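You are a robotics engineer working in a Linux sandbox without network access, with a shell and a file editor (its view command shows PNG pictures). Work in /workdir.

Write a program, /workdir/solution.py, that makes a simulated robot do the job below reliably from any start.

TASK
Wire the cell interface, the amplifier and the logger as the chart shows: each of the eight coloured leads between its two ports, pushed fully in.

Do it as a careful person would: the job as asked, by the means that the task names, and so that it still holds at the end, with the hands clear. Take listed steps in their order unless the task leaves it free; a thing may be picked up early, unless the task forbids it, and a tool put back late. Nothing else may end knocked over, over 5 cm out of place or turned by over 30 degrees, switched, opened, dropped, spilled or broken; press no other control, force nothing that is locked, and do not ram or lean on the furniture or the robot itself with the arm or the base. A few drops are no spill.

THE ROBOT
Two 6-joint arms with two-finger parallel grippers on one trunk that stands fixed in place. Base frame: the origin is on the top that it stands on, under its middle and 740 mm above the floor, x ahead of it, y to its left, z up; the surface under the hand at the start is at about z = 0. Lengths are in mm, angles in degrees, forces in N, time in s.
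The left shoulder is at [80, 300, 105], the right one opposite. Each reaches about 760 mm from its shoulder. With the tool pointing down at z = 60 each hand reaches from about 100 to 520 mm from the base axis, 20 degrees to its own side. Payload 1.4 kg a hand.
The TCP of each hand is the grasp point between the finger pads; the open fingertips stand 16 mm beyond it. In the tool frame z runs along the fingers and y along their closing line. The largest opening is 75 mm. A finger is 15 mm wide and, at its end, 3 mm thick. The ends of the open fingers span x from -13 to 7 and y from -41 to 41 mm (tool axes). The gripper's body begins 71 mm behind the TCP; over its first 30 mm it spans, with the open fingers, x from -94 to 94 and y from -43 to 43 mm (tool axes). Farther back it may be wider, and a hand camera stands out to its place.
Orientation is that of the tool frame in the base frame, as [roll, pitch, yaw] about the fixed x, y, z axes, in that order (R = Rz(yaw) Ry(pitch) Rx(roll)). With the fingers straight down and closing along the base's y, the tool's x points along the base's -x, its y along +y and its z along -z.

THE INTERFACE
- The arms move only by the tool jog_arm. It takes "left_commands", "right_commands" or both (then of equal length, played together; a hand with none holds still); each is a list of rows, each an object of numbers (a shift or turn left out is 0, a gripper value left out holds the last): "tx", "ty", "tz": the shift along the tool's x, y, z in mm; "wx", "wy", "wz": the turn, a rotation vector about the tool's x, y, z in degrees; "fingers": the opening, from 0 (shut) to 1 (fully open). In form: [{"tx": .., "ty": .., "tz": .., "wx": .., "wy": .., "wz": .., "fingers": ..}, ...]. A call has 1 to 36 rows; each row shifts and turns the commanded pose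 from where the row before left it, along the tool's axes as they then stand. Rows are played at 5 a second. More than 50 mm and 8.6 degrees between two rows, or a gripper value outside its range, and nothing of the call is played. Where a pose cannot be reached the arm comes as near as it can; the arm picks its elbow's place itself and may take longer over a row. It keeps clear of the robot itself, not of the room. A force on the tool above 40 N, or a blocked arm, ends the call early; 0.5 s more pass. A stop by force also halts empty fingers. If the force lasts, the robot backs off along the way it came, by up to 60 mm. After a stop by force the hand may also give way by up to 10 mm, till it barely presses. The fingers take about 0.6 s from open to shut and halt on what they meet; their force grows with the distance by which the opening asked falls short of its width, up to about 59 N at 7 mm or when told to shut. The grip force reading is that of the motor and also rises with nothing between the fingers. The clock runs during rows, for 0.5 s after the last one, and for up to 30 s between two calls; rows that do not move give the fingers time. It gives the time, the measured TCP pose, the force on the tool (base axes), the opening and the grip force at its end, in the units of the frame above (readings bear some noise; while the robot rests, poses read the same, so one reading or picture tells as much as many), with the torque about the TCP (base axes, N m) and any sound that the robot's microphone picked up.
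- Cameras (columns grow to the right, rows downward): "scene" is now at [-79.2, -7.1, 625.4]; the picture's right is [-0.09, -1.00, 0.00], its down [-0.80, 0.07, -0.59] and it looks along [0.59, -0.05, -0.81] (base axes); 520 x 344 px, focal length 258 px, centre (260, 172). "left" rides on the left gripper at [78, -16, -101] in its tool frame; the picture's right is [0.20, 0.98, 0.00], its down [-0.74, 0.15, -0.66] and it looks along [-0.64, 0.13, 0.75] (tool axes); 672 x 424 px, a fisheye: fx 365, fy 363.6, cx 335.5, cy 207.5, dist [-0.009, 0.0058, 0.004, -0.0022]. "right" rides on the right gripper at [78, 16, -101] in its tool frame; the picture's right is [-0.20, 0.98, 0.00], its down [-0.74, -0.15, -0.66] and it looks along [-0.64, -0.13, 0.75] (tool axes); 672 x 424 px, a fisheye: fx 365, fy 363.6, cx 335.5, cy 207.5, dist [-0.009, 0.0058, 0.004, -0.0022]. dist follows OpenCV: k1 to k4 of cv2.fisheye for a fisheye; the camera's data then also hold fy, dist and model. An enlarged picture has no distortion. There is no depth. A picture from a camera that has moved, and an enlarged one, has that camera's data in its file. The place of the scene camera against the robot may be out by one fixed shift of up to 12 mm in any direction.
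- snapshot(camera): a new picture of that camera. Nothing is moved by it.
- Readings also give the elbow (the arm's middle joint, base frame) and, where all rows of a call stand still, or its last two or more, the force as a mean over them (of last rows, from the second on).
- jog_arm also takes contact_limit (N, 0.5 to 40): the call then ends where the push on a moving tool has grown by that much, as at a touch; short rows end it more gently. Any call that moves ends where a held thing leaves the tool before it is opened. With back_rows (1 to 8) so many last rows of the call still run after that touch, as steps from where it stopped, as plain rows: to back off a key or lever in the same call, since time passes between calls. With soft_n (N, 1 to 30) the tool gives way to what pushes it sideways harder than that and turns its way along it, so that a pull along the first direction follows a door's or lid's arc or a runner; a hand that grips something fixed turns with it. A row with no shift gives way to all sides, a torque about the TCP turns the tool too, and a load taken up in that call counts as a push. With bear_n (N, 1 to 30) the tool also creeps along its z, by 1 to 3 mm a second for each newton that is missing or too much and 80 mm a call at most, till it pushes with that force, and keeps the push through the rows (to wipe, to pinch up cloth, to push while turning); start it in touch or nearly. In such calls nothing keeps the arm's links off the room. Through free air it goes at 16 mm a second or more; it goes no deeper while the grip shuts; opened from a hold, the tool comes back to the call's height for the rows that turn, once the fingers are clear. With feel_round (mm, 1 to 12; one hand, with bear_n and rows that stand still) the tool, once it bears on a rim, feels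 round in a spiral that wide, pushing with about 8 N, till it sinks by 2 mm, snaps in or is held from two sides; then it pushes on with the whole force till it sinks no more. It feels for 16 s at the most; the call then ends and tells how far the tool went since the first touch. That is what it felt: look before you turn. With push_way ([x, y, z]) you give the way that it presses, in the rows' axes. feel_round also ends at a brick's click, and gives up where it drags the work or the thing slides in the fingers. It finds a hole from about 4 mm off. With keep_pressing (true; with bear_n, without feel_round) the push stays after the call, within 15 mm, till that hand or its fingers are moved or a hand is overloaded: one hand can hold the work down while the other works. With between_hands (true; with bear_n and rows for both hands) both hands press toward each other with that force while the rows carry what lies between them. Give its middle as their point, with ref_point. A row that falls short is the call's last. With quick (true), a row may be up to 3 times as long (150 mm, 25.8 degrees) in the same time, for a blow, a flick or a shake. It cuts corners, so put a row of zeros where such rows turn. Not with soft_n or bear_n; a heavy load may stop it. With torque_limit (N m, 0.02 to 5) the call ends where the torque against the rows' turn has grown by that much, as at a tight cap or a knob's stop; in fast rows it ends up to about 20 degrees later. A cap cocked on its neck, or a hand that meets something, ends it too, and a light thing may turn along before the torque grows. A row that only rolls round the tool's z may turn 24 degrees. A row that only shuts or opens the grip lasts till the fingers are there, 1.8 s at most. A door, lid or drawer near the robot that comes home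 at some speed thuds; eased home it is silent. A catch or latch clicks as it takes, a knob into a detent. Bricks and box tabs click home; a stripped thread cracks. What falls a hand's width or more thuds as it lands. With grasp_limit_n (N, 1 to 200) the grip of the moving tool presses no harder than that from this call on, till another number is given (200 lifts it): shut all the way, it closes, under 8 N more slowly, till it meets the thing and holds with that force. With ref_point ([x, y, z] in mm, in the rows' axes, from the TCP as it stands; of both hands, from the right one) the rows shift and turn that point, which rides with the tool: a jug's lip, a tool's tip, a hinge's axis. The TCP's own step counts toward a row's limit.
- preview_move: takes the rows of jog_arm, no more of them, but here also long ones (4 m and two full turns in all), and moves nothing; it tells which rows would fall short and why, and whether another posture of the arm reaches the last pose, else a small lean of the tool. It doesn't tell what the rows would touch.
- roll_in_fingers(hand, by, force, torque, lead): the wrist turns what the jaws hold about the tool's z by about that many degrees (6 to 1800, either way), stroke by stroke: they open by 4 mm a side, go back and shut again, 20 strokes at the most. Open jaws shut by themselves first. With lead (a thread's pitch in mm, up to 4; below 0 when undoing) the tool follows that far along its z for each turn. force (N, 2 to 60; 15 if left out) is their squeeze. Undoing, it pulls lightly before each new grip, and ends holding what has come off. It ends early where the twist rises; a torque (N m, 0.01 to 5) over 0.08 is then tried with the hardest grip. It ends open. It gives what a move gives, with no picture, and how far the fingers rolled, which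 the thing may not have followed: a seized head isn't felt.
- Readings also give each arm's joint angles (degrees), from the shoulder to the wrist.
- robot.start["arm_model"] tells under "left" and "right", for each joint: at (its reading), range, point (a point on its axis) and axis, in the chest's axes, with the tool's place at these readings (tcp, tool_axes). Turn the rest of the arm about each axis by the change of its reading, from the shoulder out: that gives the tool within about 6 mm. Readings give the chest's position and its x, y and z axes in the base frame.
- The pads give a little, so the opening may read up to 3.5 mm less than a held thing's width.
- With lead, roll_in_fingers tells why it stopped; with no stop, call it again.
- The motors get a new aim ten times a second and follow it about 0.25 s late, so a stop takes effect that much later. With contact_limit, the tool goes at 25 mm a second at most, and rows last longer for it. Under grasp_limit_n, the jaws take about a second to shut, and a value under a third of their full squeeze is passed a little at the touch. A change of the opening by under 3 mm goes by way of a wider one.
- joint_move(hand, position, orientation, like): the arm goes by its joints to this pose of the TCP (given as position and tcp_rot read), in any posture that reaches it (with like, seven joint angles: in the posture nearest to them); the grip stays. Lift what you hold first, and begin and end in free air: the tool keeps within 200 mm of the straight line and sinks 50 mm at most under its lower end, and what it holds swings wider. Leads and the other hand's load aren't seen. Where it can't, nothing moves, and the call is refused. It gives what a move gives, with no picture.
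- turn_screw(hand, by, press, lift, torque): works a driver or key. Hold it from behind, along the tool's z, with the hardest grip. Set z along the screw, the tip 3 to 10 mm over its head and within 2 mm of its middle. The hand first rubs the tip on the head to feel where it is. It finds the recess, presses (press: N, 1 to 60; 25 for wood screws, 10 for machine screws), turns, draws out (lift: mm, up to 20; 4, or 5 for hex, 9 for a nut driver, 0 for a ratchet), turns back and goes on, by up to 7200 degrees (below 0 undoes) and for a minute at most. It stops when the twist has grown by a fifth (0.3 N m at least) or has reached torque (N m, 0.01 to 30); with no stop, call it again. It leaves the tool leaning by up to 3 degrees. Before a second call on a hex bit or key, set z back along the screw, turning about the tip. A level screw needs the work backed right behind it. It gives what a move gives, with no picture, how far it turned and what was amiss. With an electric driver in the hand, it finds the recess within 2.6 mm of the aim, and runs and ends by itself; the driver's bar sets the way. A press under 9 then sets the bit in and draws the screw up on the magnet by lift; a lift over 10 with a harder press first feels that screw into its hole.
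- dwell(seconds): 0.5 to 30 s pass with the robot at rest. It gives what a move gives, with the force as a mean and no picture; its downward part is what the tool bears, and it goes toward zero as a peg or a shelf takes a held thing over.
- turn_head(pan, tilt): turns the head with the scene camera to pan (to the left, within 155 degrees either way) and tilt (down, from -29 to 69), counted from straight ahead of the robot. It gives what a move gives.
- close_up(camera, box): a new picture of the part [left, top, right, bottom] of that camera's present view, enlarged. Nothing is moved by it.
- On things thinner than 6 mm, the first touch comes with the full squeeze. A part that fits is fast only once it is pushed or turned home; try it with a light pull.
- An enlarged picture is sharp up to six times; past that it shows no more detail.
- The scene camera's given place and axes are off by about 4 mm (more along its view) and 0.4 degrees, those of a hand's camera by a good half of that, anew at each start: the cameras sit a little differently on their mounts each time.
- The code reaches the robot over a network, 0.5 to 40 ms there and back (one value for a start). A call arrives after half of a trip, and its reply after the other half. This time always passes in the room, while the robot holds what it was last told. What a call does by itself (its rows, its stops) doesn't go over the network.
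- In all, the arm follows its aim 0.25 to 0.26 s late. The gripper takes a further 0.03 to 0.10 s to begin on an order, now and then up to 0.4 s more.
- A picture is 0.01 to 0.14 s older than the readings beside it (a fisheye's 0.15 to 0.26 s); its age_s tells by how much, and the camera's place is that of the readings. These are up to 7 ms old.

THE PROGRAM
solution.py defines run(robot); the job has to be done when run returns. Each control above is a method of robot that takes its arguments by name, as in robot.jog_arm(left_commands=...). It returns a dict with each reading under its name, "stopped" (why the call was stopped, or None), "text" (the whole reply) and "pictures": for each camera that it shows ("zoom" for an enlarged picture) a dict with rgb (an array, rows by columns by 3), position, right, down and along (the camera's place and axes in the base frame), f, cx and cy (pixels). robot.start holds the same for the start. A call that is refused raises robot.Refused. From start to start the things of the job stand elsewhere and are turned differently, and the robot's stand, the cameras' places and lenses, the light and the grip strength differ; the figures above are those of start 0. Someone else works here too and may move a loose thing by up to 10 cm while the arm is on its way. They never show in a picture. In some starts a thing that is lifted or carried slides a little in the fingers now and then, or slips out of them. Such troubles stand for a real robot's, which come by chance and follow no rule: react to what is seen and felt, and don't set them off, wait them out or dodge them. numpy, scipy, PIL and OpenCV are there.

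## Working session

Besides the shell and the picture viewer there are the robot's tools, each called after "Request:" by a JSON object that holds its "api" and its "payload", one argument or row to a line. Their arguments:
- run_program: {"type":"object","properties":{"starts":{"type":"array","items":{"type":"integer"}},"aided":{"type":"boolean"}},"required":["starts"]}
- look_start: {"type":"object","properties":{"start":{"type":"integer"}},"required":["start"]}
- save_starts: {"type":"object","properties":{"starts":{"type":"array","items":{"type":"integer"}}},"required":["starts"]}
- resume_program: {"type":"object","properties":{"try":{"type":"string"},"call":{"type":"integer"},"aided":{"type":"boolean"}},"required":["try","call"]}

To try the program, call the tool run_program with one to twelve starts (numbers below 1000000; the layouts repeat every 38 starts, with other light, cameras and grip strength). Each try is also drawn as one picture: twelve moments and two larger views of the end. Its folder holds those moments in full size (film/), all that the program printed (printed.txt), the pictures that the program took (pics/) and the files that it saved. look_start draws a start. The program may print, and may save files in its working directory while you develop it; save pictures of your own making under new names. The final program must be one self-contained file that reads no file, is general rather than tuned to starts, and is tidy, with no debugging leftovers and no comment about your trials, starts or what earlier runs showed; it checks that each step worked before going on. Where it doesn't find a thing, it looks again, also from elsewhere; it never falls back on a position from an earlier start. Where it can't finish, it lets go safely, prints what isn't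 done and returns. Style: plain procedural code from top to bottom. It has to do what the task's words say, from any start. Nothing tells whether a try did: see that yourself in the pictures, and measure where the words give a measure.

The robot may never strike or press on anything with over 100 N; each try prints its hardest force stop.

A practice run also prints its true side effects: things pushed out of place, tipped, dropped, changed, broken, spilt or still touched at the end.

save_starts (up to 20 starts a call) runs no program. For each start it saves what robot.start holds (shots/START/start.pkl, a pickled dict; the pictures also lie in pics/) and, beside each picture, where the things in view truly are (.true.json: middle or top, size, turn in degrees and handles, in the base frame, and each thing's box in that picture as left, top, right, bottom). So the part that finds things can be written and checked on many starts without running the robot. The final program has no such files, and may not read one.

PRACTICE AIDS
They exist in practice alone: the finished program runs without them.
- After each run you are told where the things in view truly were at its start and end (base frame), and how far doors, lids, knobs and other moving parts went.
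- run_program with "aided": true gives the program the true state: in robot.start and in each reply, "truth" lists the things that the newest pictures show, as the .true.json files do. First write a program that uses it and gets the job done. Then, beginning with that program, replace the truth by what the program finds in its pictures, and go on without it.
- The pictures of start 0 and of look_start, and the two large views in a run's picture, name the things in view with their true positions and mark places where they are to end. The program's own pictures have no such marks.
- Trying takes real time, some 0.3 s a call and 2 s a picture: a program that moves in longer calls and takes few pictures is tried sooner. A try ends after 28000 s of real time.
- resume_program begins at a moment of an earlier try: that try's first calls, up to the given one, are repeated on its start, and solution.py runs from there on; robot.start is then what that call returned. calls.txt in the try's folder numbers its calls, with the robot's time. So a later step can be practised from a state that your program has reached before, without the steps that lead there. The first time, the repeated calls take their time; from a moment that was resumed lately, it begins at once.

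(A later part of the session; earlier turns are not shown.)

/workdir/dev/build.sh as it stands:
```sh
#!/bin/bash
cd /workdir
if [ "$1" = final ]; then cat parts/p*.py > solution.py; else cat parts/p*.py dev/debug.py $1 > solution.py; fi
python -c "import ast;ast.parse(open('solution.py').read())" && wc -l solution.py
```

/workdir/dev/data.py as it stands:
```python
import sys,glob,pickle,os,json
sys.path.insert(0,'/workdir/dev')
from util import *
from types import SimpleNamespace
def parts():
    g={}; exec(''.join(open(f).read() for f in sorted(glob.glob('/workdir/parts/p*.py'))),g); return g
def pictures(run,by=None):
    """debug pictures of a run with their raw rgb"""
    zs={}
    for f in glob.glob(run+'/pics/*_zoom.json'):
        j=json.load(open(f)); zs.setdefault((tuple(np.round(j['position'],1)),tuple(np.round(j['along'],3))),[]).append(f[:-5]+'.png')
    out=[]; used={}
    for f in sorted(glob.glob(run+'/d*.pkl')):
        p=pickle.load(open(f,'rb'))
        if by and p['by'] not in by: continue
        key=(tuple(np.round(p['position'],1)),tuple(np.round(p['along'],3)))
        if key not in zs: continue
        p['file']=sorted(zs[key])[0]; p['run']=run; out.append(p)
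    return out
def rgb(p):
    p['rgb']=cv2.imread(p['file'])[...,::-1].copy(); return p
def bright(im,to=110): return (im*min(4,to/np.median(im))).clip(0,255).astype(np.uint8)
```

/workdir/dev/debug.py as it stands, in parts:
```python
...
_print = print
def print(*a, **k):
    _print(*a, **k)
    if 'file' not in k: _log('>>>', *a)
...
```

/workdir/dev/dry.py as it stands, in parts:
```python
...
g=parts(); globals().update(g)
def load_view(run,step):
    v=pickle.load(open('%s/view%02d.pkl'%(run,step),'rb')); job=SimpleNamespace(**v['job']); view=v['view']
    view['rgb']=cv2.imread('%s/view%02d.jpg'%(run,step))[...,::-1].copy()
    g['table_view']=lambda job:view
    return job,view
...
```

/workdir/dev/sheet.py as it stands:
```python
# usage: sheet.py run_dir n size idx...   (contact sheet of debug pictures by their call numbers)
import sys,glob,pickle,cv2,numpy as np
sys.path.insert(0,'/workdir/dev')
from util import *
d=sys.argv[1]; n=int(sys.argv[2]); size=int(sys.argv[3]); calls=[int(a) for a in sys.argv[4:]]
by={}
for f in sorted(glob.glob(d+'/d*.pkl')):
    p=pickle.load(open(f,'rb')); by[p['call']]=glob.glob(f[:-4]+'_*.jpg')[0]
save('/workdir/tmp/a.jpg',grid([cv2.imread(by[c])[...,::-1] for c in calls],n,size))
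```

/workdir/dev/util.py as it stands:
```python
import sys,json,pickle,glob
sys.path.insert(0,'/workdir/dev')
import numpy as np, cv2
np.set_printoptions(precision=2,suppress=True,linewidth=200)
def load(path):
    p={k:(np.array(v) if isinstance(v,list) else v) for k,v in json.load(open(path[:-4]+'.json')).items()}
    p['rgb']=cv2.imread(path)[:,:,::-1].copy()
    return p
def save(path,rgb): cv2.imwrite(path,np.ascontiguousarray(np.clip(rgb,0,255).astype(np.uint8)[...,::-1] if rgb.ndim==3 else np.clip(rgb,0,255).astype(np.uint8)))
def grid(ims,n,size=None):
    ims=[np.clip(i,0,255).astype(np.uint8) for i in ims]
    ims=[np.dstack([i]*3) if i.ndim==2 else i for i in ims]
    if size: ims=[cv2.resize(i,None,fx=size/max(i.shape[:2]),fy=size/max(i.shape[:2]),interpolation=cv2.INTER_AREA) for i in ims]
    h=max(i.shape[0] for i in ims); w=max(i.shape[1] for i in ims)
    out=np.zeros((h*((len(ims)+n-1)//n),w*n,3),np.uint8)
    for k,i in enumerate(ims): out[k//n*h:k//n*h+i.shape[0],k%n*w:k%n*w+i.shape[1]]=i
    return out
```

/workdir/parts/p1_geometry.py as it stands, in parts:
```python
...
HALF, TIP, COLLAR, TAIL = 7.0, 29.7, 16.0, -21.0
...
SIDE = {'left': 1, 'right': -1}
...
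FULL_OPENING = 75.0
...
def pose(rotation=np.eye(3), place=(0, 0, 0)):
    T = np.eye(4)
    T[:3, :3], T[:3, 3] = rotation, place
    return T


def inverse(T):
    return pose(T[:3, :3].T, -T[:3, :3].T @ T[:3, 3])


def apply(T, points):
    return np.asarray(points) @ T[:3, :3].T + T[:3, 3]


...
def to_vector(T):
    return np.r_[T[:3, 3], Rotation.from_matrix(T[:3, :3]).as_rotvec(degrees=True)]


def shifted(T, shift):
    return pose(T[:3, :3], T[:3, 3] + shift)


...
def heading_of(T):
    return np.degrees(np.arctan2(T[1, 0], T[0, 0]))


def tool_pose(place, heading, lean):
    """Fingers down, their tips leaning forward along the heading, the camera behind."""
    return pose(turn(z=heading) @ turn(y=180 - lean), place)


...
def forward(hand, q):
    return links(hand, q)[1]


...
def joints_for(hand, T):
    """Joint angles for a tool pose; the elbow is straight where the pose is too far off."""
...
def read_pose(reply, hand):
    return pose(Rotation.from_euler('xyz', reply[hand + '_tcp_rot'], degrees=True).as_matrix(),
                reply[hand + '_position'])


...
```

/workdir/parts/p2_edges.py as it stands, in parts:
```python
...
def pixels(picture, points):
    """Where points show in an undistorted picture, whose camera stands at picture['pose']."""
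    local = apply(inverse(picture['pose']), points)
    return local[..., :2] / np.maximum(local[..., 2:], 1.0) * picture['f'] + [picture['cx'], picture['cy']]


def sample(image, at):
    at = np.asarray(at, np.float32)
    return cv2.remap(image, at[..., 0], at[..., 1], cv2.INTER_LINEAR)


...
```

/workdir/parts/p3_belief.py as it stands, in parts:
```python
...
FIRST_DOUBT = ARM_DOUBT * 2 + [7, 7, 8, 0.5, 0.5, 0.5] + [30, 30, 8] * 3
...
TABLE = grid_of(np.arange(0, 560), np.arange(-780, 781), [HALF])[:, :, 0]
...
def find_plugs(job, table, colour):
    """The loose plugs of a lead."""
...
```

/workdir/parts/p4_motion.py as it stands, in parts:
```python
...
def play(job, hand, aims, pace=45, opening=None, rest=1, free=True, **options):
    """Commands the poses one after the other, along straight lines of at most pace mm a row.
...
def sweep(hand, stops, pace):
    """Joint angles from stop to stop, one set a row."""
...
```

View /workdir/tmp/a.jpg

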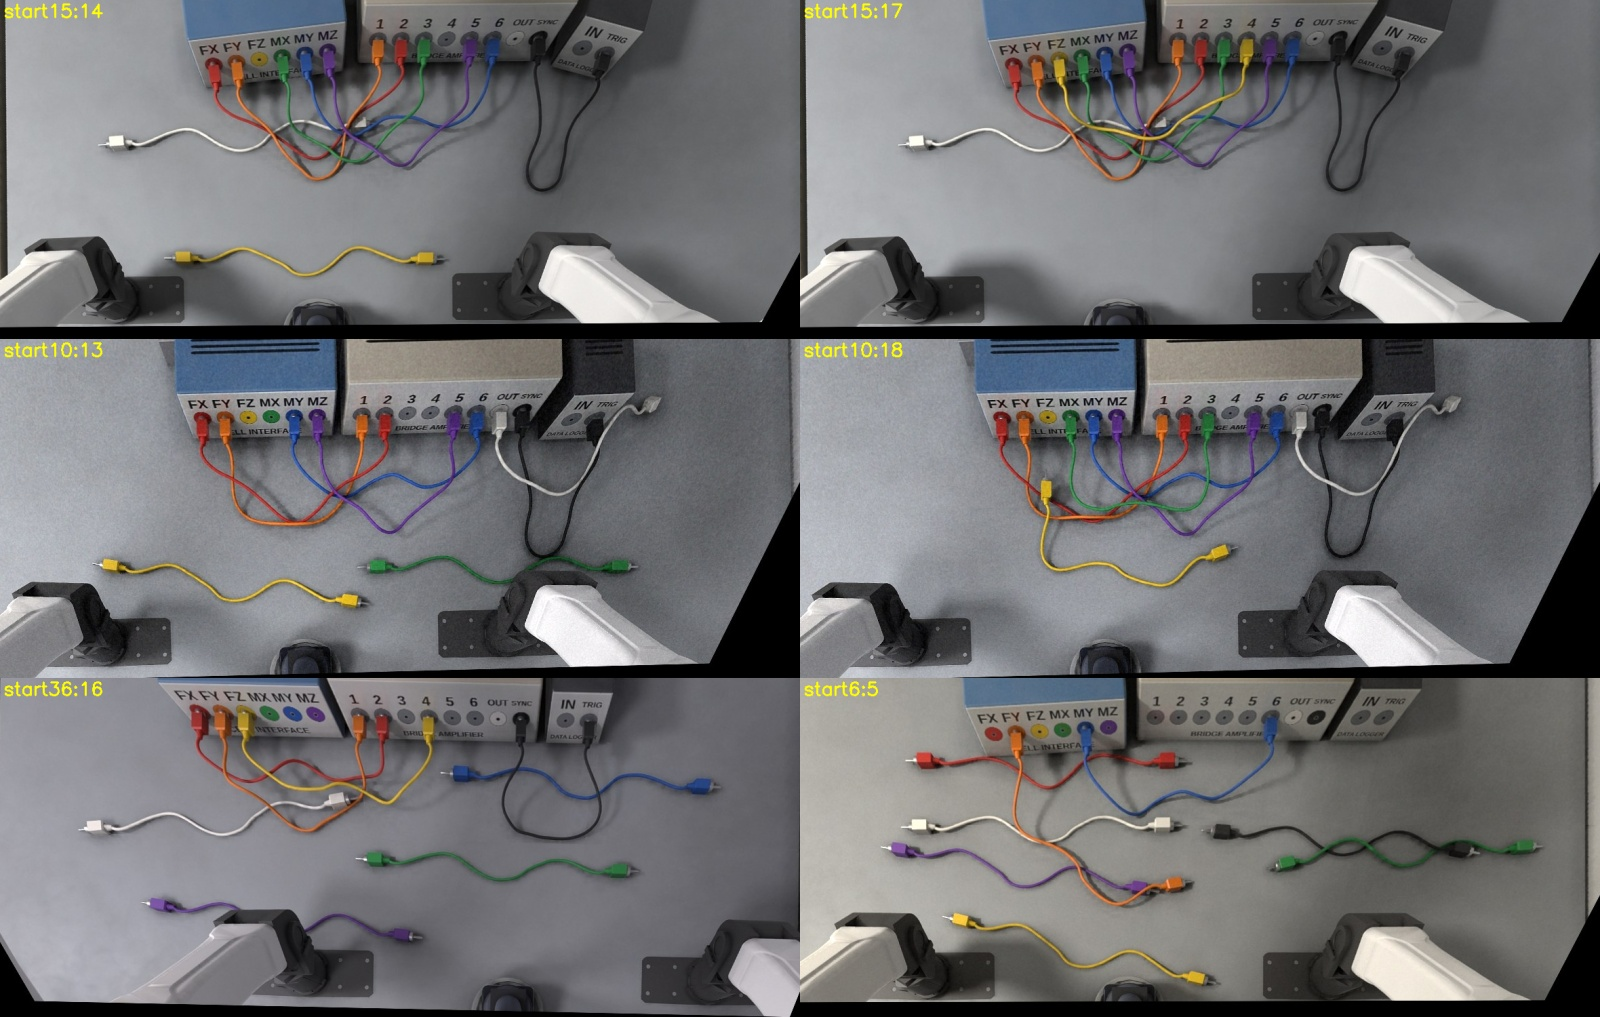

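```bash
cd /workdir; grep -E 'lying|calibrating|belief|mount' runs/018_start36/log.txt | cut -c1-250 | head -12; sed -n '/-> s5 /,$p' runs/018_start6/log.txt | cut -c1-140 | head -60; python dev/sheet.py runs/018_start36 4 400 106 185 277 290
```

```text
[2 t4] mount left [ 1.8  0.8 -1.7]
[4 t8] mount right [-0.9 -0.7  5.1]
[23 t26] belief left [-0.  -0.6 -0.2 -1.4  1.6  2.5  0.  -0.4  0.1 -0.   0.1  0.   0.2  0.2 -0.1 -0.1  0.1  0. ] scene [-2.9 -7.9 10.3  0.3  0.1  0.2] boxes [418.7 432.5  -0.6 417.3 210.5  -0.3 415.1 -75.1  -0.4] wall -436.0
[32 t42] belief right [ 1.1  5.9 -1.6 -0.4  1.   1.4  0.   2.2  0.5  0.7  0.3  0.   0.7  0.   0.9 -0.  -0.  -0.2] scene [ 0.7 -4.1  5.6  0.2  0.5  1. ] boxes [420.6 422.5  -1.4 413.1 199.4  -0.8 408.3 -86.8  -2.5] wall -436.0
[43 t48]   lying off [-1.2 -5.   1.   1.8 -1.   0.2] score 0.75
[75 t95]   lying off [ 1.7 -3.3  6.3 11.8  1.8  0.2] score 0.73
[106 t135]   lying off [15.4  1.3 -1.3 -2.6 11.5 -0.2] score 0.23
[119 t150]   lying off [-0.9 -8.2  3.7 -0.8  0.1  0.2] score 0.63
[154 t201]   lying off [ 5.  -2.7  3.7  1.4 -0.7  3.5] score 0.73
[185 t241]   lying off [ 14.7   0.1  -0.4 -13.   11.6   0.9] score 0.27
[198 t256]   lying off [ 0.1 -8.2  2.2 -1.  -0.5  0.1] score 0.43
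[230 t305]   lying off [-7.3 -3.5  3.4 -0.8  1.3  4. ] score 0.48
[139 t180]    -> s5 orange [195. -68.] -78 left grasp 0 42 cost 64 port (1, 0)  cpu 0.6
[141 t185]   lying off [-1.9 -1.1  4.1  1.5 12.2  3. ] score 0.67
[144 t193]   shut 12.8 off [ 0.   0.2 -0.7] z 11.1
[148 t200]   port (1, 0) off [-0.7 -1.6 -0.1 -0.2 -0.4 -0.3] share 1.00
[148 t200]   tip [-15.9   3.1  17.8] rot [ 0.7 -5.8  0.3] slip [ 1.6  1.5  1.5 -6.5] sh 0.57 1.00
[150 t202]   tip [-5.1 -2.9 10.5] rot [  0.3 -13.9   0.1] slip [  0.6  -0.1   2.6 -13.5] sh 0.57 1.00
[152 t203]   tip [ 3.5  1.1 -4.5] rot [ 0.   1.6 -0.3] slip [ 5.1  0.5 -2.3  2.1] sh 0.59 1.00
[154 t204]   tip [-1.3  0.3 -4.4] rot [0.1 1.7 0.1] slip [ 2.5  0.3 -1.   1.1] sh 0.70 1.00
[156 t206]   tip [-4.   0.5  2.3] rot [ 0.1 -3.8  0. ] slip [ 1.   0.1  0.5 -3.9] sh 0.63 1.00
[157 t208]   PRESS 8 3  read [13.  -1.2  5. ] [-0.7 -1.9  0.6] F [-5.3  2.4  0.7]
[158 t208]   tip [ 7.6 -4.1 10. ] rot [-0.8 -6.2  0.5] slip [-2.6 -0.5  1.9 -4.5] sh 0.61 1.00
[159 t211]   PRESS -10 -2  read [-16.3   0.3  -2.1] [ 0.1  1.1 -0.6] F [ 1.7 -3.  -0.4]
[160 t211]   tip [-20.1   1.4  -1.7] rot [ 0.1  3.  -0.4] slip [-6.2 -0.5  2.4  2.2] sh 0.56 1.00
[162 t213]   tip [-0.6  0.1 -2. ] rot [-0.6 -0.1 -0. ] slip [ 3.   0.1 -1.3  0.3] sh 0.65 1.00
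[164 t214]   tip [-1.6  1.  -3.1] rot [-0.1  4.3 -0.3] slip [-0.5 -0.  -0.8  4.4] sh 0.61 1.00
[166 t215]   tip [ 1.   1.8 -4.3] rot [0.  1.9 0.2] slip [ 5.7  0.8 -2.1  1.4] sh 0.69 1.00
[168 t216]   tip [-2.5  2.   2. ] rot [ 0.3 -4.2  0.2] slip [ 0.7  2.2  0.7 -4.3] sh 0.66 1.00
[169 t216] FEEL stopped in row 2 (left hand): it sank and bears again, or is held from two sides; the comm
[170 t233]   tip [ -2.1  -1.1 -12.6] rot [ 1.2 14.2 -3.9] slip [-5.3 -2.8  0.9  5.3] sh 0.61 1.00
[171 t235]   PRESS -10 -2  read [-10.2  -1.9  -3.3] [ 0.2  0.2 -0.5] F [ 1.9 -2.8 -0.2]
[172 t235]   tip [-13.   -1.5  -2.2] rot [-0.4  3.7 -0.4] slip [-9.7 -1.1  1.9  4. ] sh 0.51 1.00
[174 t237]   tip [-3.6 -1.7 -0.5] rot [ 0.   0.4 -0.9] slip [ 2.1  0.2 -0.4 -0.4] sh 0.69 1.00
[176 t238]   tip [-4.6 -1.8  0.1] rot [ 0.1 -1.4 -0.7] slip [-0.9 -0.1  0.5 -1.6] sh 0.66 1.00
[177 t241]   PRESS 8 3  read [-2.  -0.2 -0.7] [ 0.2  2.2 -1.1] F [-16.1   2.3   9.9]
[178 t241]   tip [-3.5 -1.7 -0.2] rot [-0.1  2.5 -1.3] slip [ 0.3  0.  -0.1  0.2] sh 0.66 1.00
[179 t243]   PRESS -10 -2  read [-9.1 -1.  -2.6] [-0.3 -0.4  0.2] F [ 0.4  1.1 -1.2]
[180 t243]   tip [-2.2  3.5 -5. ] rot [-0.3 -0.2  0.1] slip [ 2.2  0.5 -0.6  0.7] sh 0.57 1.00
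[182 t245]   tip [-4.8  2.9 -3.2] rot [-0.  -1.5 -0.1] slip [-2.7 -0.6  0.8 -1.2] sh 0.71 1.00
[184 t246]   tip [-5.1  2.5 -5. ] rot [ 1.   4.9 -0.2] slip [-0.5 -0.  -0.8  4.5] sh 0.58 1.00
[186 t248]   tip [-3.1  2.7 -4.8] rot [ 1.2 -0.7 -0.2] slip [ 2.6  0.2 -0.1 -1.5] sh 0.67 1.00
[188 t249]   tip [-2.7  2.3  1.4] rot [ 0.1 -4.5  0.5] slip [ 0.5  0.2  0.7 -3.8] sh 0.58 0.97
[189 t249] FEEL None
[190 t266]   tip [-4.1  1.1  4.5] rot [ 2.4  4.7 -2.6] slip [-3.1 -0.4  0.8  0.2] sh 0.71 0.95
[191 t268]   PRESS -10 -2  read [-5.5  1.2  2.8] [ 2.1 -1.6 -0.2] F [-14.7  -0.6   8.6]
[192 t268]   tip [-4.2  1.   2.2] rot [ 2.   0.2 -0.2] slip [ 1.   0.1 -0.6  1.8] sh 0.65 0.95
[192 t268] >>> orange lead: the pin does not find the hole
[199 t287] >>> stopped: the left arm fell short
[199 t287] >>> not done: red, orange, yellow, green, purple, white, black
[199 t287] end; real 334 s, cpu 37 s boxes [ 388.2  187.1    3.4  412.1  -38.     0.1  411.2 -323.     0.2]
```

View /workdir/tmp/a.jpg

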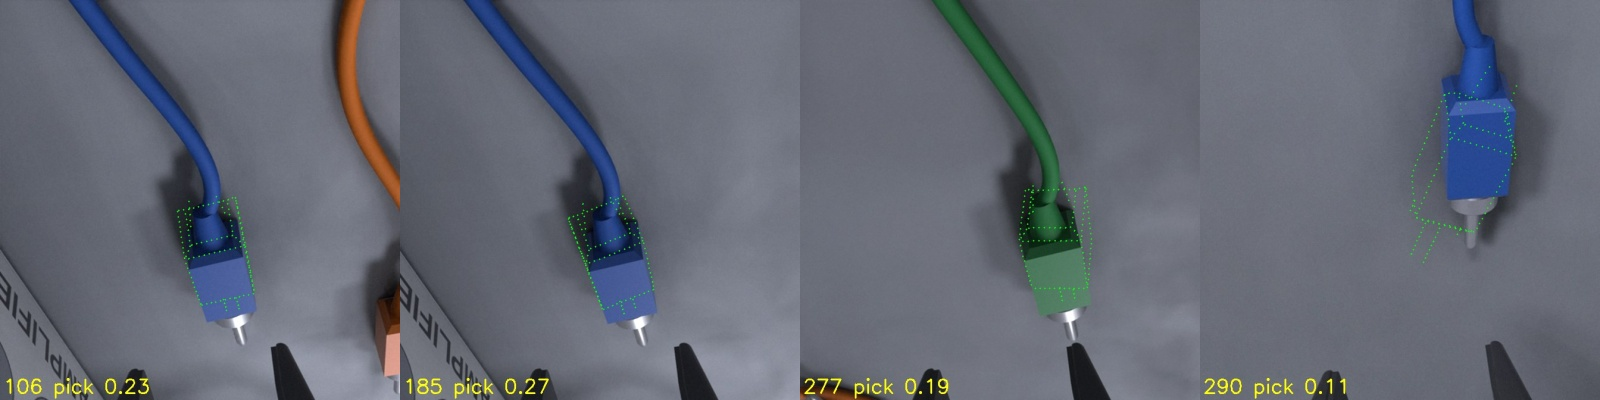

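```bash
cd /workdir; sed -n 1,16p runs/018_start36/log.txt | cut -c1-130; sed -n '/-> s17 /,/-> s18/p' runs/018_start10/log.txt | cut -c1-130 | head -50;  python dev/sheet.py runs/018_start36 4 400 25 27 29 31; cp tmp/a.jpg tmp/b.jpg; python dev/sheet.py runs/018_start6 4 400 141 148 152 170; python - <<'E'
import cv2,numpy as np
a,b=cv2.imread('/workdir/tmp/b.jpg'),cv2.imread('/workdir/tmp/a.jpg'); cv2.imwrite('/workdir/tmp/a.jpg',np.vstack([a,b]))
E
```

```text
[2 t4] mount left [ 1.8  0.8 -1.7]
[4 t8] mount right [-0.9 -0.7  5.1]
[18 t16]   port (0, 2) off [  3.4   5.  -12.3  -0.8   2.5   2.5] share 1.00
[20 t19]   port (0, 0) off [6.2 0.1 4.4 0.1 0.7 0.1] share 1.00
[22 t22]   port (1, 3) off [ 2.8  4.2  1.6 -0.7  1.   0.4] share 1.00
[23 t26] belief left [-0.  -0.6 -0.2 -1.4  1.6  2.5  0.  -0.4  0.1 -0.   0.1  0.   0.2  0.2 -0.1 -0.1  0.1  0. ] scene [-2.9 -7.9 
[25 t30]   port (1, 4) off [ -5.5 -24.    7.7   0.7   0.4   1. ] share 0.88
[27 t33]   port (2, 0) off [-5.2 -5.5 13.4 -0.   0.1 -0.6] share 0.40
[29 t35]   port (2, 0) off [ 6.8  1.1 -8.5  1.5 -1.4 -0.5] share 0.40
[31 t37]   port (1, 3) off [-3.6  0.1 -5.3  0.2 -1.8  1.1] share 1.00
[32 t42] belief right [ 1.1  5.9 -1.6 -0.4  1.   1.4  0.   2.2  0.5  0.7  0.3  0.   0.7  0.   0.9 -0.  -0.  -0.2] scene [ 0.7 -4.1
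[41 t42] == step 2 seated 0 plugs red(359,583,90|1.78) red(360,226,-90|1.74)
[41 t42]    -> s2 red [359. 583.] 90 left grasp 0 42 cost 943 port (0, 0) land 187 610 132 cpu 1.3
[43 t48]   lying off [-1.2 -5.   1.   1.8 -1.   0.2] score 0.75
[46 t54]   shut 12.8 off [-0.6  0.2 -0.5] z 8.0
[51 t72]   port (0, 0) off [ 2.2 -0.7 -1.   0.1  0.7  0.1] share 1.00
[497 t670]    -> s17 yellow [112. -66.] -99 left grasp 0 42 cost 1589 port (0, 2) land 195 -217 -108 cpu 3.0
[499 t678]   lying off [ 3.8  1.1  2.4 -0.7  0.1  0.8] score 0.69
[502 t684]   shut 13.0 off [ 1.6 -0.7  0.3] z 9.4
[508 t705]   port (0, 2) off [ 0.3 -0.1  0.1  0.2 -0.4  0.4] share 1.00
[508 t705]   tip [-19.9   8.3  16.8] rot [ 0.8  1.4 -0.5] slip [-0.9 -0.6  0.8  0.9] sh 0.63 1.00
[510 t707]   tip [-2.   8.6  4.3] rot [ 0.8 -1.4  0. ] slip [ 3.1  0.4 -0.7 -1.5] sh 0.59 0.94
[512 t708]   tip [-7.1  8.8  4. ] rot [0.8 1.4 0.1] slip [-2.6 -0.3  0.7  1.2] sh 0.58 0.99
[514 t710]   tip [-3.7  8.9  3.8] rot [ 0.6 -0.8  0.1] slip [ 0.8  0.2 -0.3 -1.1] sh 0.55 0.96
[516 t711]   tip [-5.3  7.8  4.5] rot [0.7 0.9 0.1] slip [-0.8 -0.2  0.3  1.1] sh 0.58 0.97
[517 t714]   PRESS 8 3  read [-0.2  9.5  1.7] [ 1.2  1.7 -0.8] F [-10.   -1.2   6.7]
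[518 t714]   tip [0.7 7.9 1.3] rot [ 1.   0.1 -0.8] slip [ 2.5  0.4 -0.6 -1.5] sh 0.61 0.97
[519 t716]   PRESS -10 -2  read [-14.8   9.   -0.1] [ 1.1  1.2 -0.8] F [ 2.9 -2.3 -0.2]
[520 t716]   tip [-13.   12.3  -0.9] rot [ 1.1  1.5 -0.5] slip [-0.7  0.   0.1  0.2] sh 0.66 0.89
[522 t718]   tip [-3.4 10.3  2.5] rot [0.9 0.6 0. ] slip [ 0.4  0.  -0.1  0.2] sh 0.58 0.93
[524 t719]   tip [-6.3  9.7  2.3] rot [ 0.9  1.5 -0.1] slip [-2.  -0.4  0.6  1.2] sh 0.56 0.95
[526 t720]   tip [-4.3  8.9  2.3] rot [ 0.9 -0.9 -0.1] slip [ 1.1  0.2 -0.4 -1.2] sh 0.55 0.97
[528 t722]   tip [-6.6  6.5  3.5] rot [1.1 1.  0.1] slip [-1.5 -0.3  0.5  1.1] sh 0.61 1.00
[529 t722] FEEL None
[530 t739]   tip [-2.6  6.1  0.5] rot [ 4.8 12.2 -3. ] slip [-0.6 -0.1  0.1  0. ] sh 0.57 0.97
[531 t742]   PRESS -10 -2  read [-2.6  5.7 -3.3] [ 4.  -1.5 -0.8] F [-21.6   4.3  13.5]
[532 t742]   tip [-0.3  5.7 -4.5] rot [ 3.8 -1.  -1.3] slip [ 2.3  0.5 -1.   0.7] sh 0.58 0.95
[533 t742] STOP stopped in row 4 (left hand): the force on the tool passed its limit at 45 N (the readings are from after the 
[533 t743] >>> yellow lead: the left arm was stopped: stopped in row 4 (left hand): the force on the tool passed its limit at 45 N
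[548 t755] == step 18 seated 13 plugs whi(16,-76,93|1.29)
[548 t755]    -> s18 white [ 16. -76.] 93 right grasp 0 42 cost 408 port (2, 0)  cpu 1.3
```

View /workdir/tmp/a.jpg

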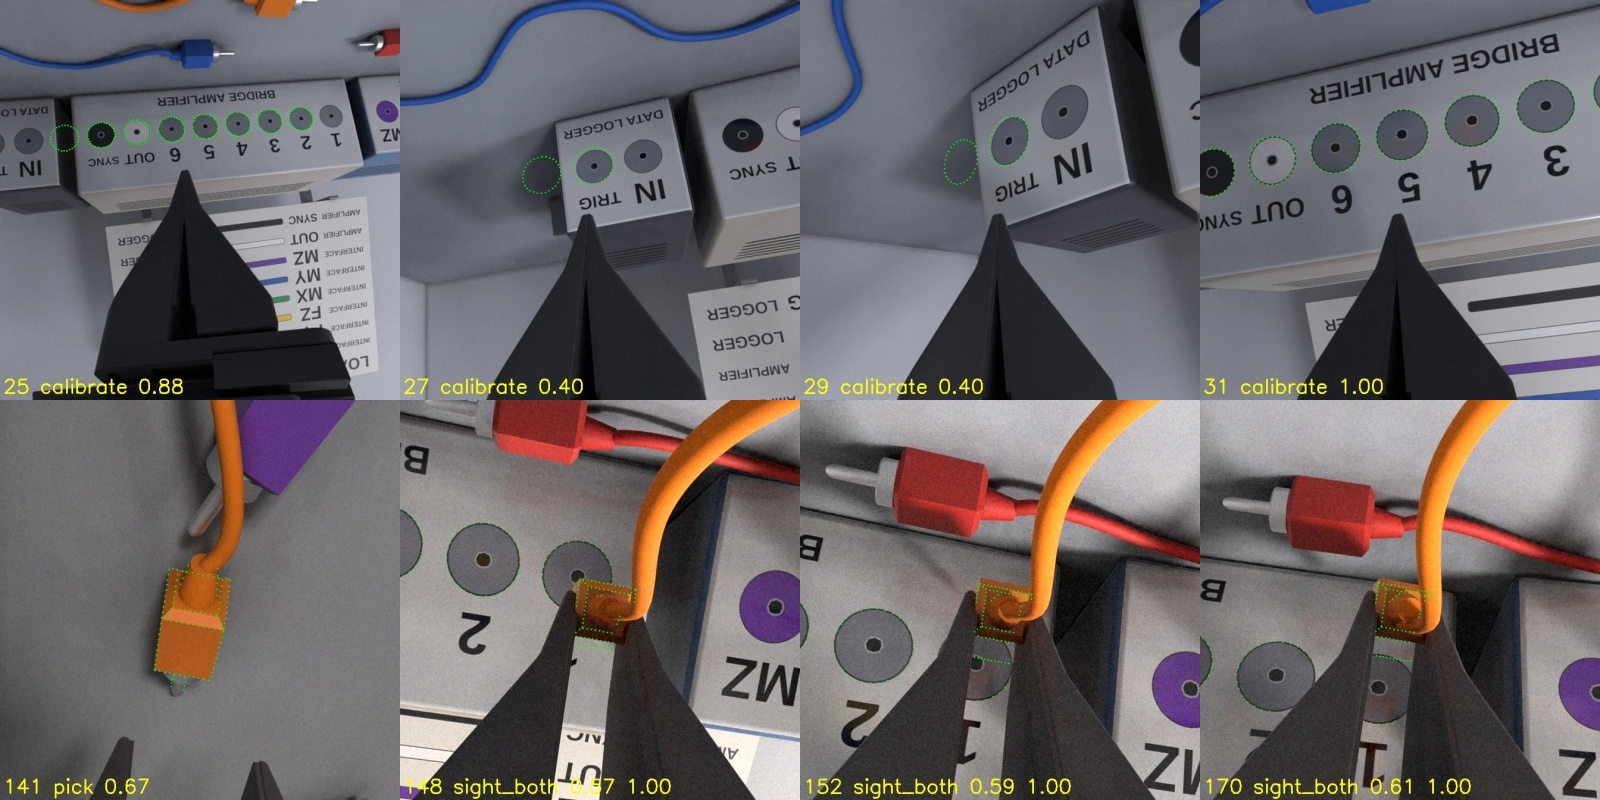

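```bash
cd /workdir; grep '== step' runs/018_start12/log.txt | sed -n '5p;10p;19p' | cut -c1-200; cat > tmp/x.py <<'E'
def run(robot):
    start = robot.start
    job = SimpleNamespace(robot=robot, reply=start, aim={hand: read_pose(start, hand) for hand in SIDE}, belief=np.zeros(len(FIRST_DOUBT)), snapped=False)
    P = np.array([0,-58,72,61,0,0.])
    for hand in SIDE:
        raised = tool_pose(job.aim[hand][:3, 3] + [-20, 0, 65], 0, 20)
        path = sweep(hand, [joints_for(hand, job.aim[hand]), joints_for(hand, raised), P], 42)
        play(job, hand, [forward(hand, q) for q in path], 48, FULL_OPENING)
        _print(hand, job.reply['t'], job.reply[hand + '_joint angles'], job.reply[hand+'_position'])
    robot.turn_head(pan=0, tilt=60); robot.snapshot(camera='scene'); robot.snapshot(camera='left')
    hand='left'
    def jm(T):
        t=job.reply['t']
        job.reply=robot.joint_move(hand=hand, position=T[:3,3].tolist(), orientation=Rotation.from_matrix(T[:3,:3]).as_euler('xyz',degrees=True).tolist(), like=list(job.reply[hand+'_joint angles']))
        job.aim[hand]=T
        _print('jm %.2f'%(job.reply['t']-t), to_vector(inverse(T)@read_pose(job.reply,hand)), job.reply['text'][:150].replace('\n',' | '))
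    jm(forward(hand,P))
    T=tool_pose([250,-200,417],-70,100)
    path=sweep(hand,[P,joints_for(hand,T)],42); poses=[job.aim[hand]]+[forward(hand,q) for q in path]
    rows=[dict(zip(('tx', 'ty', 'tz', 'wx', 'wy', 'wz'), to_vector(inverse(A) @ B).tolist())) for A,B in zip(poses,poses[1:])]
    r=robot.preview_move(left_commands=rows); _print(len(rows), {k:v for k,v in r.items()})
    r=robot.preview_move(left_commands=[dict(tz=600)]); _print({k:v for k,v in r.items()})
    play(job,hand,poses[1:],48); _print(job.reply['t'], to_vector(inverse(T)@read_pose(job.reply,hand)))
    T2=tool_pose([330,100,90],0,42)
    play(job,hand,[forward(hand,q) for q in sweep(hand,[joints_for(hand,T),joints_for(hand,shifted(T2,[0,0,150])),joints_for(hand,T2)],42)],48); _print(job.reply['t'], to_vector(inverse(T2)@read_pose(job.reply,hand)))
    jm(T2); jm(shifted(T2,[0,10,0])); jm(read_pose(job.reply,hand)); jm(T2)
    play(job,hand,[shifted(T2,[0,0,20])],10,free=False); _print(to_vector(inverse(job.aim[hand])@read_pose(job.reply,hand)))
    _print(job.reply['text'])
E
dev/build.sh tmp/x.py
```

```text
[172 t220] == step 6 seated 4 plugs bla(176,64,84|1.84)
[327 t443] == step 11 seated 8 plugs whi(288,116,-81|1.50) whi(192,156,81|1.47) bla(327,27,12|1.65)
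[598 t826] == step 20 seated 14 plugs bla(322,-98,12|1.65)
1512 solution.py
```

Request:
{"api": "run_program", "payload": {
  "starts": [0],
  "aided": true
}}

```text
start 0: the program ran to its end; ended at 23 s after 15 calls; force stops 0; side effects: none; picture: runs/019_start0/film.png
truly, at the start (base frame, mm): yellow lead middle [206.0, 156.0, 3.0]; yellow plug middle [223.0, 339.0, 7.0], turned -78.0 degrees; yellow plug middle [185.0, -25.0, 7.0], turned -112.0 degrees; purple lead middle [151.0, 73.0, 3.0]; purple plug middle [172.0, 256.0, 7.0], turned 147.0 degrees; purple plug middle [141.0, -110.0, 7.0], turned -177.0 degrees; white lead middle [290.0, 229.0, 3.0]; white plug middle [293.0, 412.0, 7.0], turned -70.0 degrees; white plug middle [286.0, 47.0, 7.0], turned -106.0 degrees; red lead middle [341.0, 196.0, 3.0]; red plug middle [351.0, 378.0, 7.0], turned -76.0 degrees; red plug middle [329.0, 14.0, 7.0], turned -113.0 degrees; green lead middle [174.0, -290.0, 3.0]; green plug middle [184.0, -107.0, 7.0], turned -72.0 degrees; green plug middle [163.0, -471.0, 7.0], turned -109.0 degrees; black lead middle [306.0, -171.0, 6.0]
truly, at the end (base frame, mm): yellow lead middle [206.0, 156.0, 3.0]; yellow plug middle [223.0, 339.0, 7.0], turned -78.0 degrees; yellow plug middle [185.0, -25.0, 7.0], turned -112.0 degrees; purple lead middle [151.0, 73.0, 3.0]; purple plug middle [172.0, 256.0, 7.0], turned 147.0 degrees; purple plug middle [141.0, -110.0, 7.0], turned -177.0 degrees; white lead middle [290.0, 229.0, 3.0]; white plug middle [293.0, 412.0, 7.0], turned -70.0 degrees; white plug middle [286.0, 47.0, 7.0], turned -106.0 degrees; red lead middle [341.0, 196.0, 3.0]; red plug middle [351.0, 378.0, 7.0], turned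 -76.0 degrees; red plug middle [329.0, 14.0, 7.0], turned -113.0 degrees; green lead middle [174.0, -290.0, 3.0]; green plug middle [184.0, -107.0, 7.0], turned -72.0 degrees; green plug middle [163.0, -471.0, 7.0], turned -109.0 degrees; black lead middle [306.0, -171.0, 6.0]
.0, 51.0], 'yaw': -76.0, 'tilt': 90, 'foot_top_z': [0.0, 14.0]}, {'name': 'red plug', 'centre': [329.0, 14.0, 7.0], 'size': [14.0, 14.0, 51.0], 'yaw': -113.0, 'tilt': 90, 'foot_top_z': [0.0, 14.0]}, {'name': 'green lead', 'centre': [174.0, -290.0, 3.0], 'corners': [[164.0, -448.0, 7.0], [164.0, -448.0, 7.0], [183.0, -130.0, 7.0], [183.0, -130.0, 7.0]], 'top_z': 7.0}, {'name': 'green plug', 'centre': [184.0, -107.0, 7.0], 'size': [14.0, 14.0, 51.0], 'yaw': -72.0, 'tilt': 90, 'foot_top_z': [0.0, 14.0]}, {'name': 'green plug', 'centre': [163.0, -471.0, 7.0], 'size': [14.0, 14.0, 51.0], 'yaw': -109.0, 'tilt': 90, 'foot_top_z': [0.0, 14.0]}, {'name': 'black lead', 'centre': [306.0, -171.0, 6.0], 'corners': [[263.0, -322.0, 8.0], [263.0, -322.0, 8.0], [360.0, -22.0, 7.0], [360.0, -22.0, 7.0]], 'top_z': 10.0}], 'pictures': {}}
14.5 [ 2.2 -1.   0.1 -0.2  0.3  0. ]
18.6 [-2.4 -1.5  2.1 -0.1 -0.2 -0.2]
jm 0.70 [-0.7 -0.5  0.5 -0.1 -0.1 -0.1] t: 19.3 | left_position: [330.8, 99.5, 90.1] | left_tcp_rot: [-180.0, 42.1, -179.9] | left_ft_force: [1.8, -1.9, 0.3] | left_wrist_torque: [-0.01, 0.02, -0.01
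jm 0.70 [ 0.1  0.6 -0.1 -0.2 -0.1 -0.1] t: 20.0 | left_position: [329.8, 110.6, 90.0] | left_tcp_rot: [179.9, 42.1, -179.9] | left_ft_force: [0.8, -3.6, 1.1] | left_wrist_torque: [0.04, 0.03, 0.05] | 
jm 0.70 [0. 0. 0. 0. 0. 0.] t: 20.7 | left_position: [329.8, 110.6, 90.0] | left_tcp_rot: [179.9, 42.1, -179.9] | left_ft_force: [0.6, -2.6, 0.5] | left_wrist_torque: [-0.01, 0.0, 0.04] | 
jm 0.80 [-0.1  0.4 -0.   0.2 -0.1  0. ] t: 21.5 | left_position: [330.1, 100.4, 90.1] | left_tcp_rot: [-179.8, 42.1, 180.0] | left_ft_force: [-1.8, 3.3, -1.7] | left_wrist_torque: [-0.01, 0.0, -0.06
[1.2 0.4 1.8 0.1 0.1 0.1]
t: 22.6
left_position: [330.3, 100.4, 107.8]
left_tcp_rot: [180.0, 41.9, 179.9]
left_ft_force: [1.1, -0.8, -2.4]
left_wrist_torque: [-0.03, 0.01, -0.05]
left_gripper_width: 74.9
left_finger_force: 0.0
left_joint angles: [46.1, -6.7, 0.0, 120.4, 34.3, 118.8, 37.6]
left_elbow: [52.0, 308.0, 367.0]
right_position: [99.8, -301.7, 519.0]
right_tcp_rot: [0.0, 75.0, 0.2]
right_ft_force: [0.1, 0.3, -0.8]
right_wrist_torque: [-0.01, -0.06, 0.01]
right_gripper_width: 74.9
right_finger_force: 0.2
right_joint angles: [1.1, -57.5, 0.0, 71.0, 61.5, 90.8, -0.2]
right_elbow: [-142.9, -304.2, 247.0]
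left joints allow a turn about the tool's z of: [160.0, -80.0]
chest position: [0.0, 0.0, 104.9]
chest axes: [[1.0, 0.0, 0.0], [0.0, 1.0, 0.0], [0.0, 0.0, 1.0]]
head pan, tilt: [-0.1, 60.1]
```

```bash
cd /workdir; cut -c1-420 runs/019_start0/printed.txt | head -6; ls runs/019_start0/pics; python - <<'E'
import sys; sys.path.insert(0,'/workdir/dev')
from util import *
fs=sorted(glob.glob('/workdir/runs/019_start0/pics/*.png'))[-2:]
save('/workdir/tmp/a.jpg',grid([cv2.imread(f)[...,::-1] for f in fs],2))
E
```

```text
left 4.0 [0.7, -58.2, 0.0, 72.9, 60.6, 90.4, 0.0] [103.6, 300.8, 514.9]
right 7.9 [1.1, -57.5, 0.0, 71.1, 61.5, 90.6, -0.2] [100.3, -301.1, 518.7]
jm 1.80 [-0.5  0.  -0.6  0.2 -0.1 -0.1] t: 9.7 | left_position: [100.4, 300.0, 517.1] | left_tcp_rot: [0.0, 74.9, -0.2] | left_ft_force: [-0.3, 2.0, -1.5] | left_wrist_torque: [0.0, -0.07, 0.0] | left
20 {'stopped': None, 'text': "left hand would fall short: row 5, 6, 7, 8, 9, 10, 11, 12, 13, 14, 15, 16, 17, 18, 19, 20 (row 5: the arm can't take that pose from this posture; short by 5.0 mm and 1.0 degrees; another posture of the arm reaches the last pose)", 'left hand would fall short': "row 5, 6, 7, 8, 9, 10, 11, 12, 13, 14, 15, 16, 17, 18, 19, 20 (row 5: the arm can't take that pose from this posture; short by 5
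{'stopped': None, 'text': 'left hand would fall short: row 1 (row 1: the arm is stretched; short by 208.0 mm and 0.0 degrees; no clear posture reaches the last pose from here)', 'left hand would fall short': 'row 1 (row 1: the arm is stretched; short by 208.0 mm and 0.0 degrees; no clear posture reaches the last pose from here)', 'truth': [{'name': 'yellow lead', 'centre': [206.0, 156.0, 3.0], 'corners': [[188.0, -1.
14.5 [ 2.2 -1.   0.1 -0.2  0.3  0. ]
000_left.json
000_left.png
000_right.json
000_right.png
000_scene.json
000_scene.png
005_scene.json
005_scene.png
006_left.json
006_left.png
```

View /workdir/tmp/a.jpg

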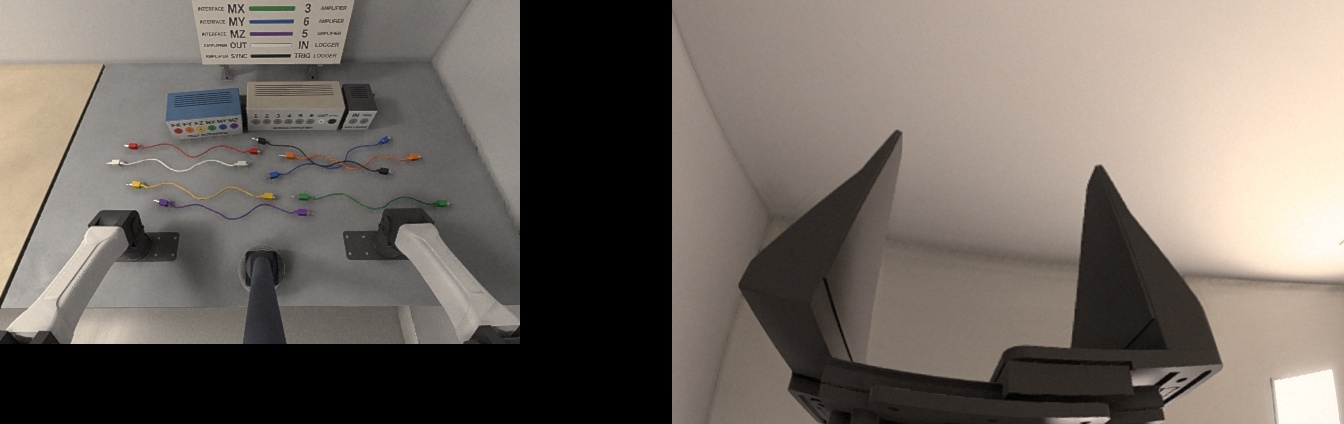

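```bash
cd /workdir; cat > dev/m1.py <<'E'
import sys; sys.path.insert(0,'/workdir/dev')
from dry import *
ims=[]
for a in sys.argv[1:]:
    run,step=a.split(':'); job,view=load_view('runs/'+run,int(step))
    table=g['survey'](job); im=bright(sample(view['rgb'],pixels(view,TABLE))).copy()
    im[table.leads['white']>0]=(255,0,255); im[table.leads['black']>0]=(0,255,255)
    for c in ('white','black'):
        for p in find_plugs(job,table,c):
            px=lambda p:(int(p[1]+780),int(p[0]))
            cv2.arrowedLine(im,px(apply(p.pose,[TAIL,0,0])),px(apply(p.pose,[TIP+20,0,0])),(255,255,0),2); print(a,c,p.pose[:2,3].round(),round(heading_of(p.pose)),'%.2f'%p.score)
    w=int(job.wall); im=im[::-1,::-1][60:,max(0,780-w-1180):780-w].copy(); cv2.putText(im,a,(5,25),0,0.9,(255,255,0),2); ims.append(im)
G=grid(ims,2); k=min(1,1600/G.shape[1]); save('tmp/a.jpg',cv2.resize(G,None,fx=k,fy=k,interpolation=cv2.INTER_AREA))
E
python dev/m1.py 018_start15:14 018_start15:4 018_start10:13 018_start12:6 018_start12:11 018_start36:16
```

```text
018_start15:14 white [352. -55.] -27 1.43
018_start15:14 white [351. -17.] 3 1.42
018_start15:4 white [290. 294.] 87 1.36
018_start15:4 white [ 36. 185.] 75 1.31
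018_start15:4 black [ 242. -536.] -78 1.72
018_start15:4 black [ 165. -190.] 99 1.72
018_start10:13 white [ 18. -75.] 162 1.28
018_start12:6 white [290. 116.] -81 1.53
018_start12:6 white [222. 110.] -96 1.44
018_start12:6 black [176.  64.] 84 1.84
018_start12:11 white [289. 116.] -84 1.53
018_start12:11 white [192. 156.] 81 1.47
018_start12:11 black [328.  28.] 12 1.62
018_start36:16 white [320. 247.] -72 1.51
018_start36:16 white [ 562. -172.] 87 1.36
```

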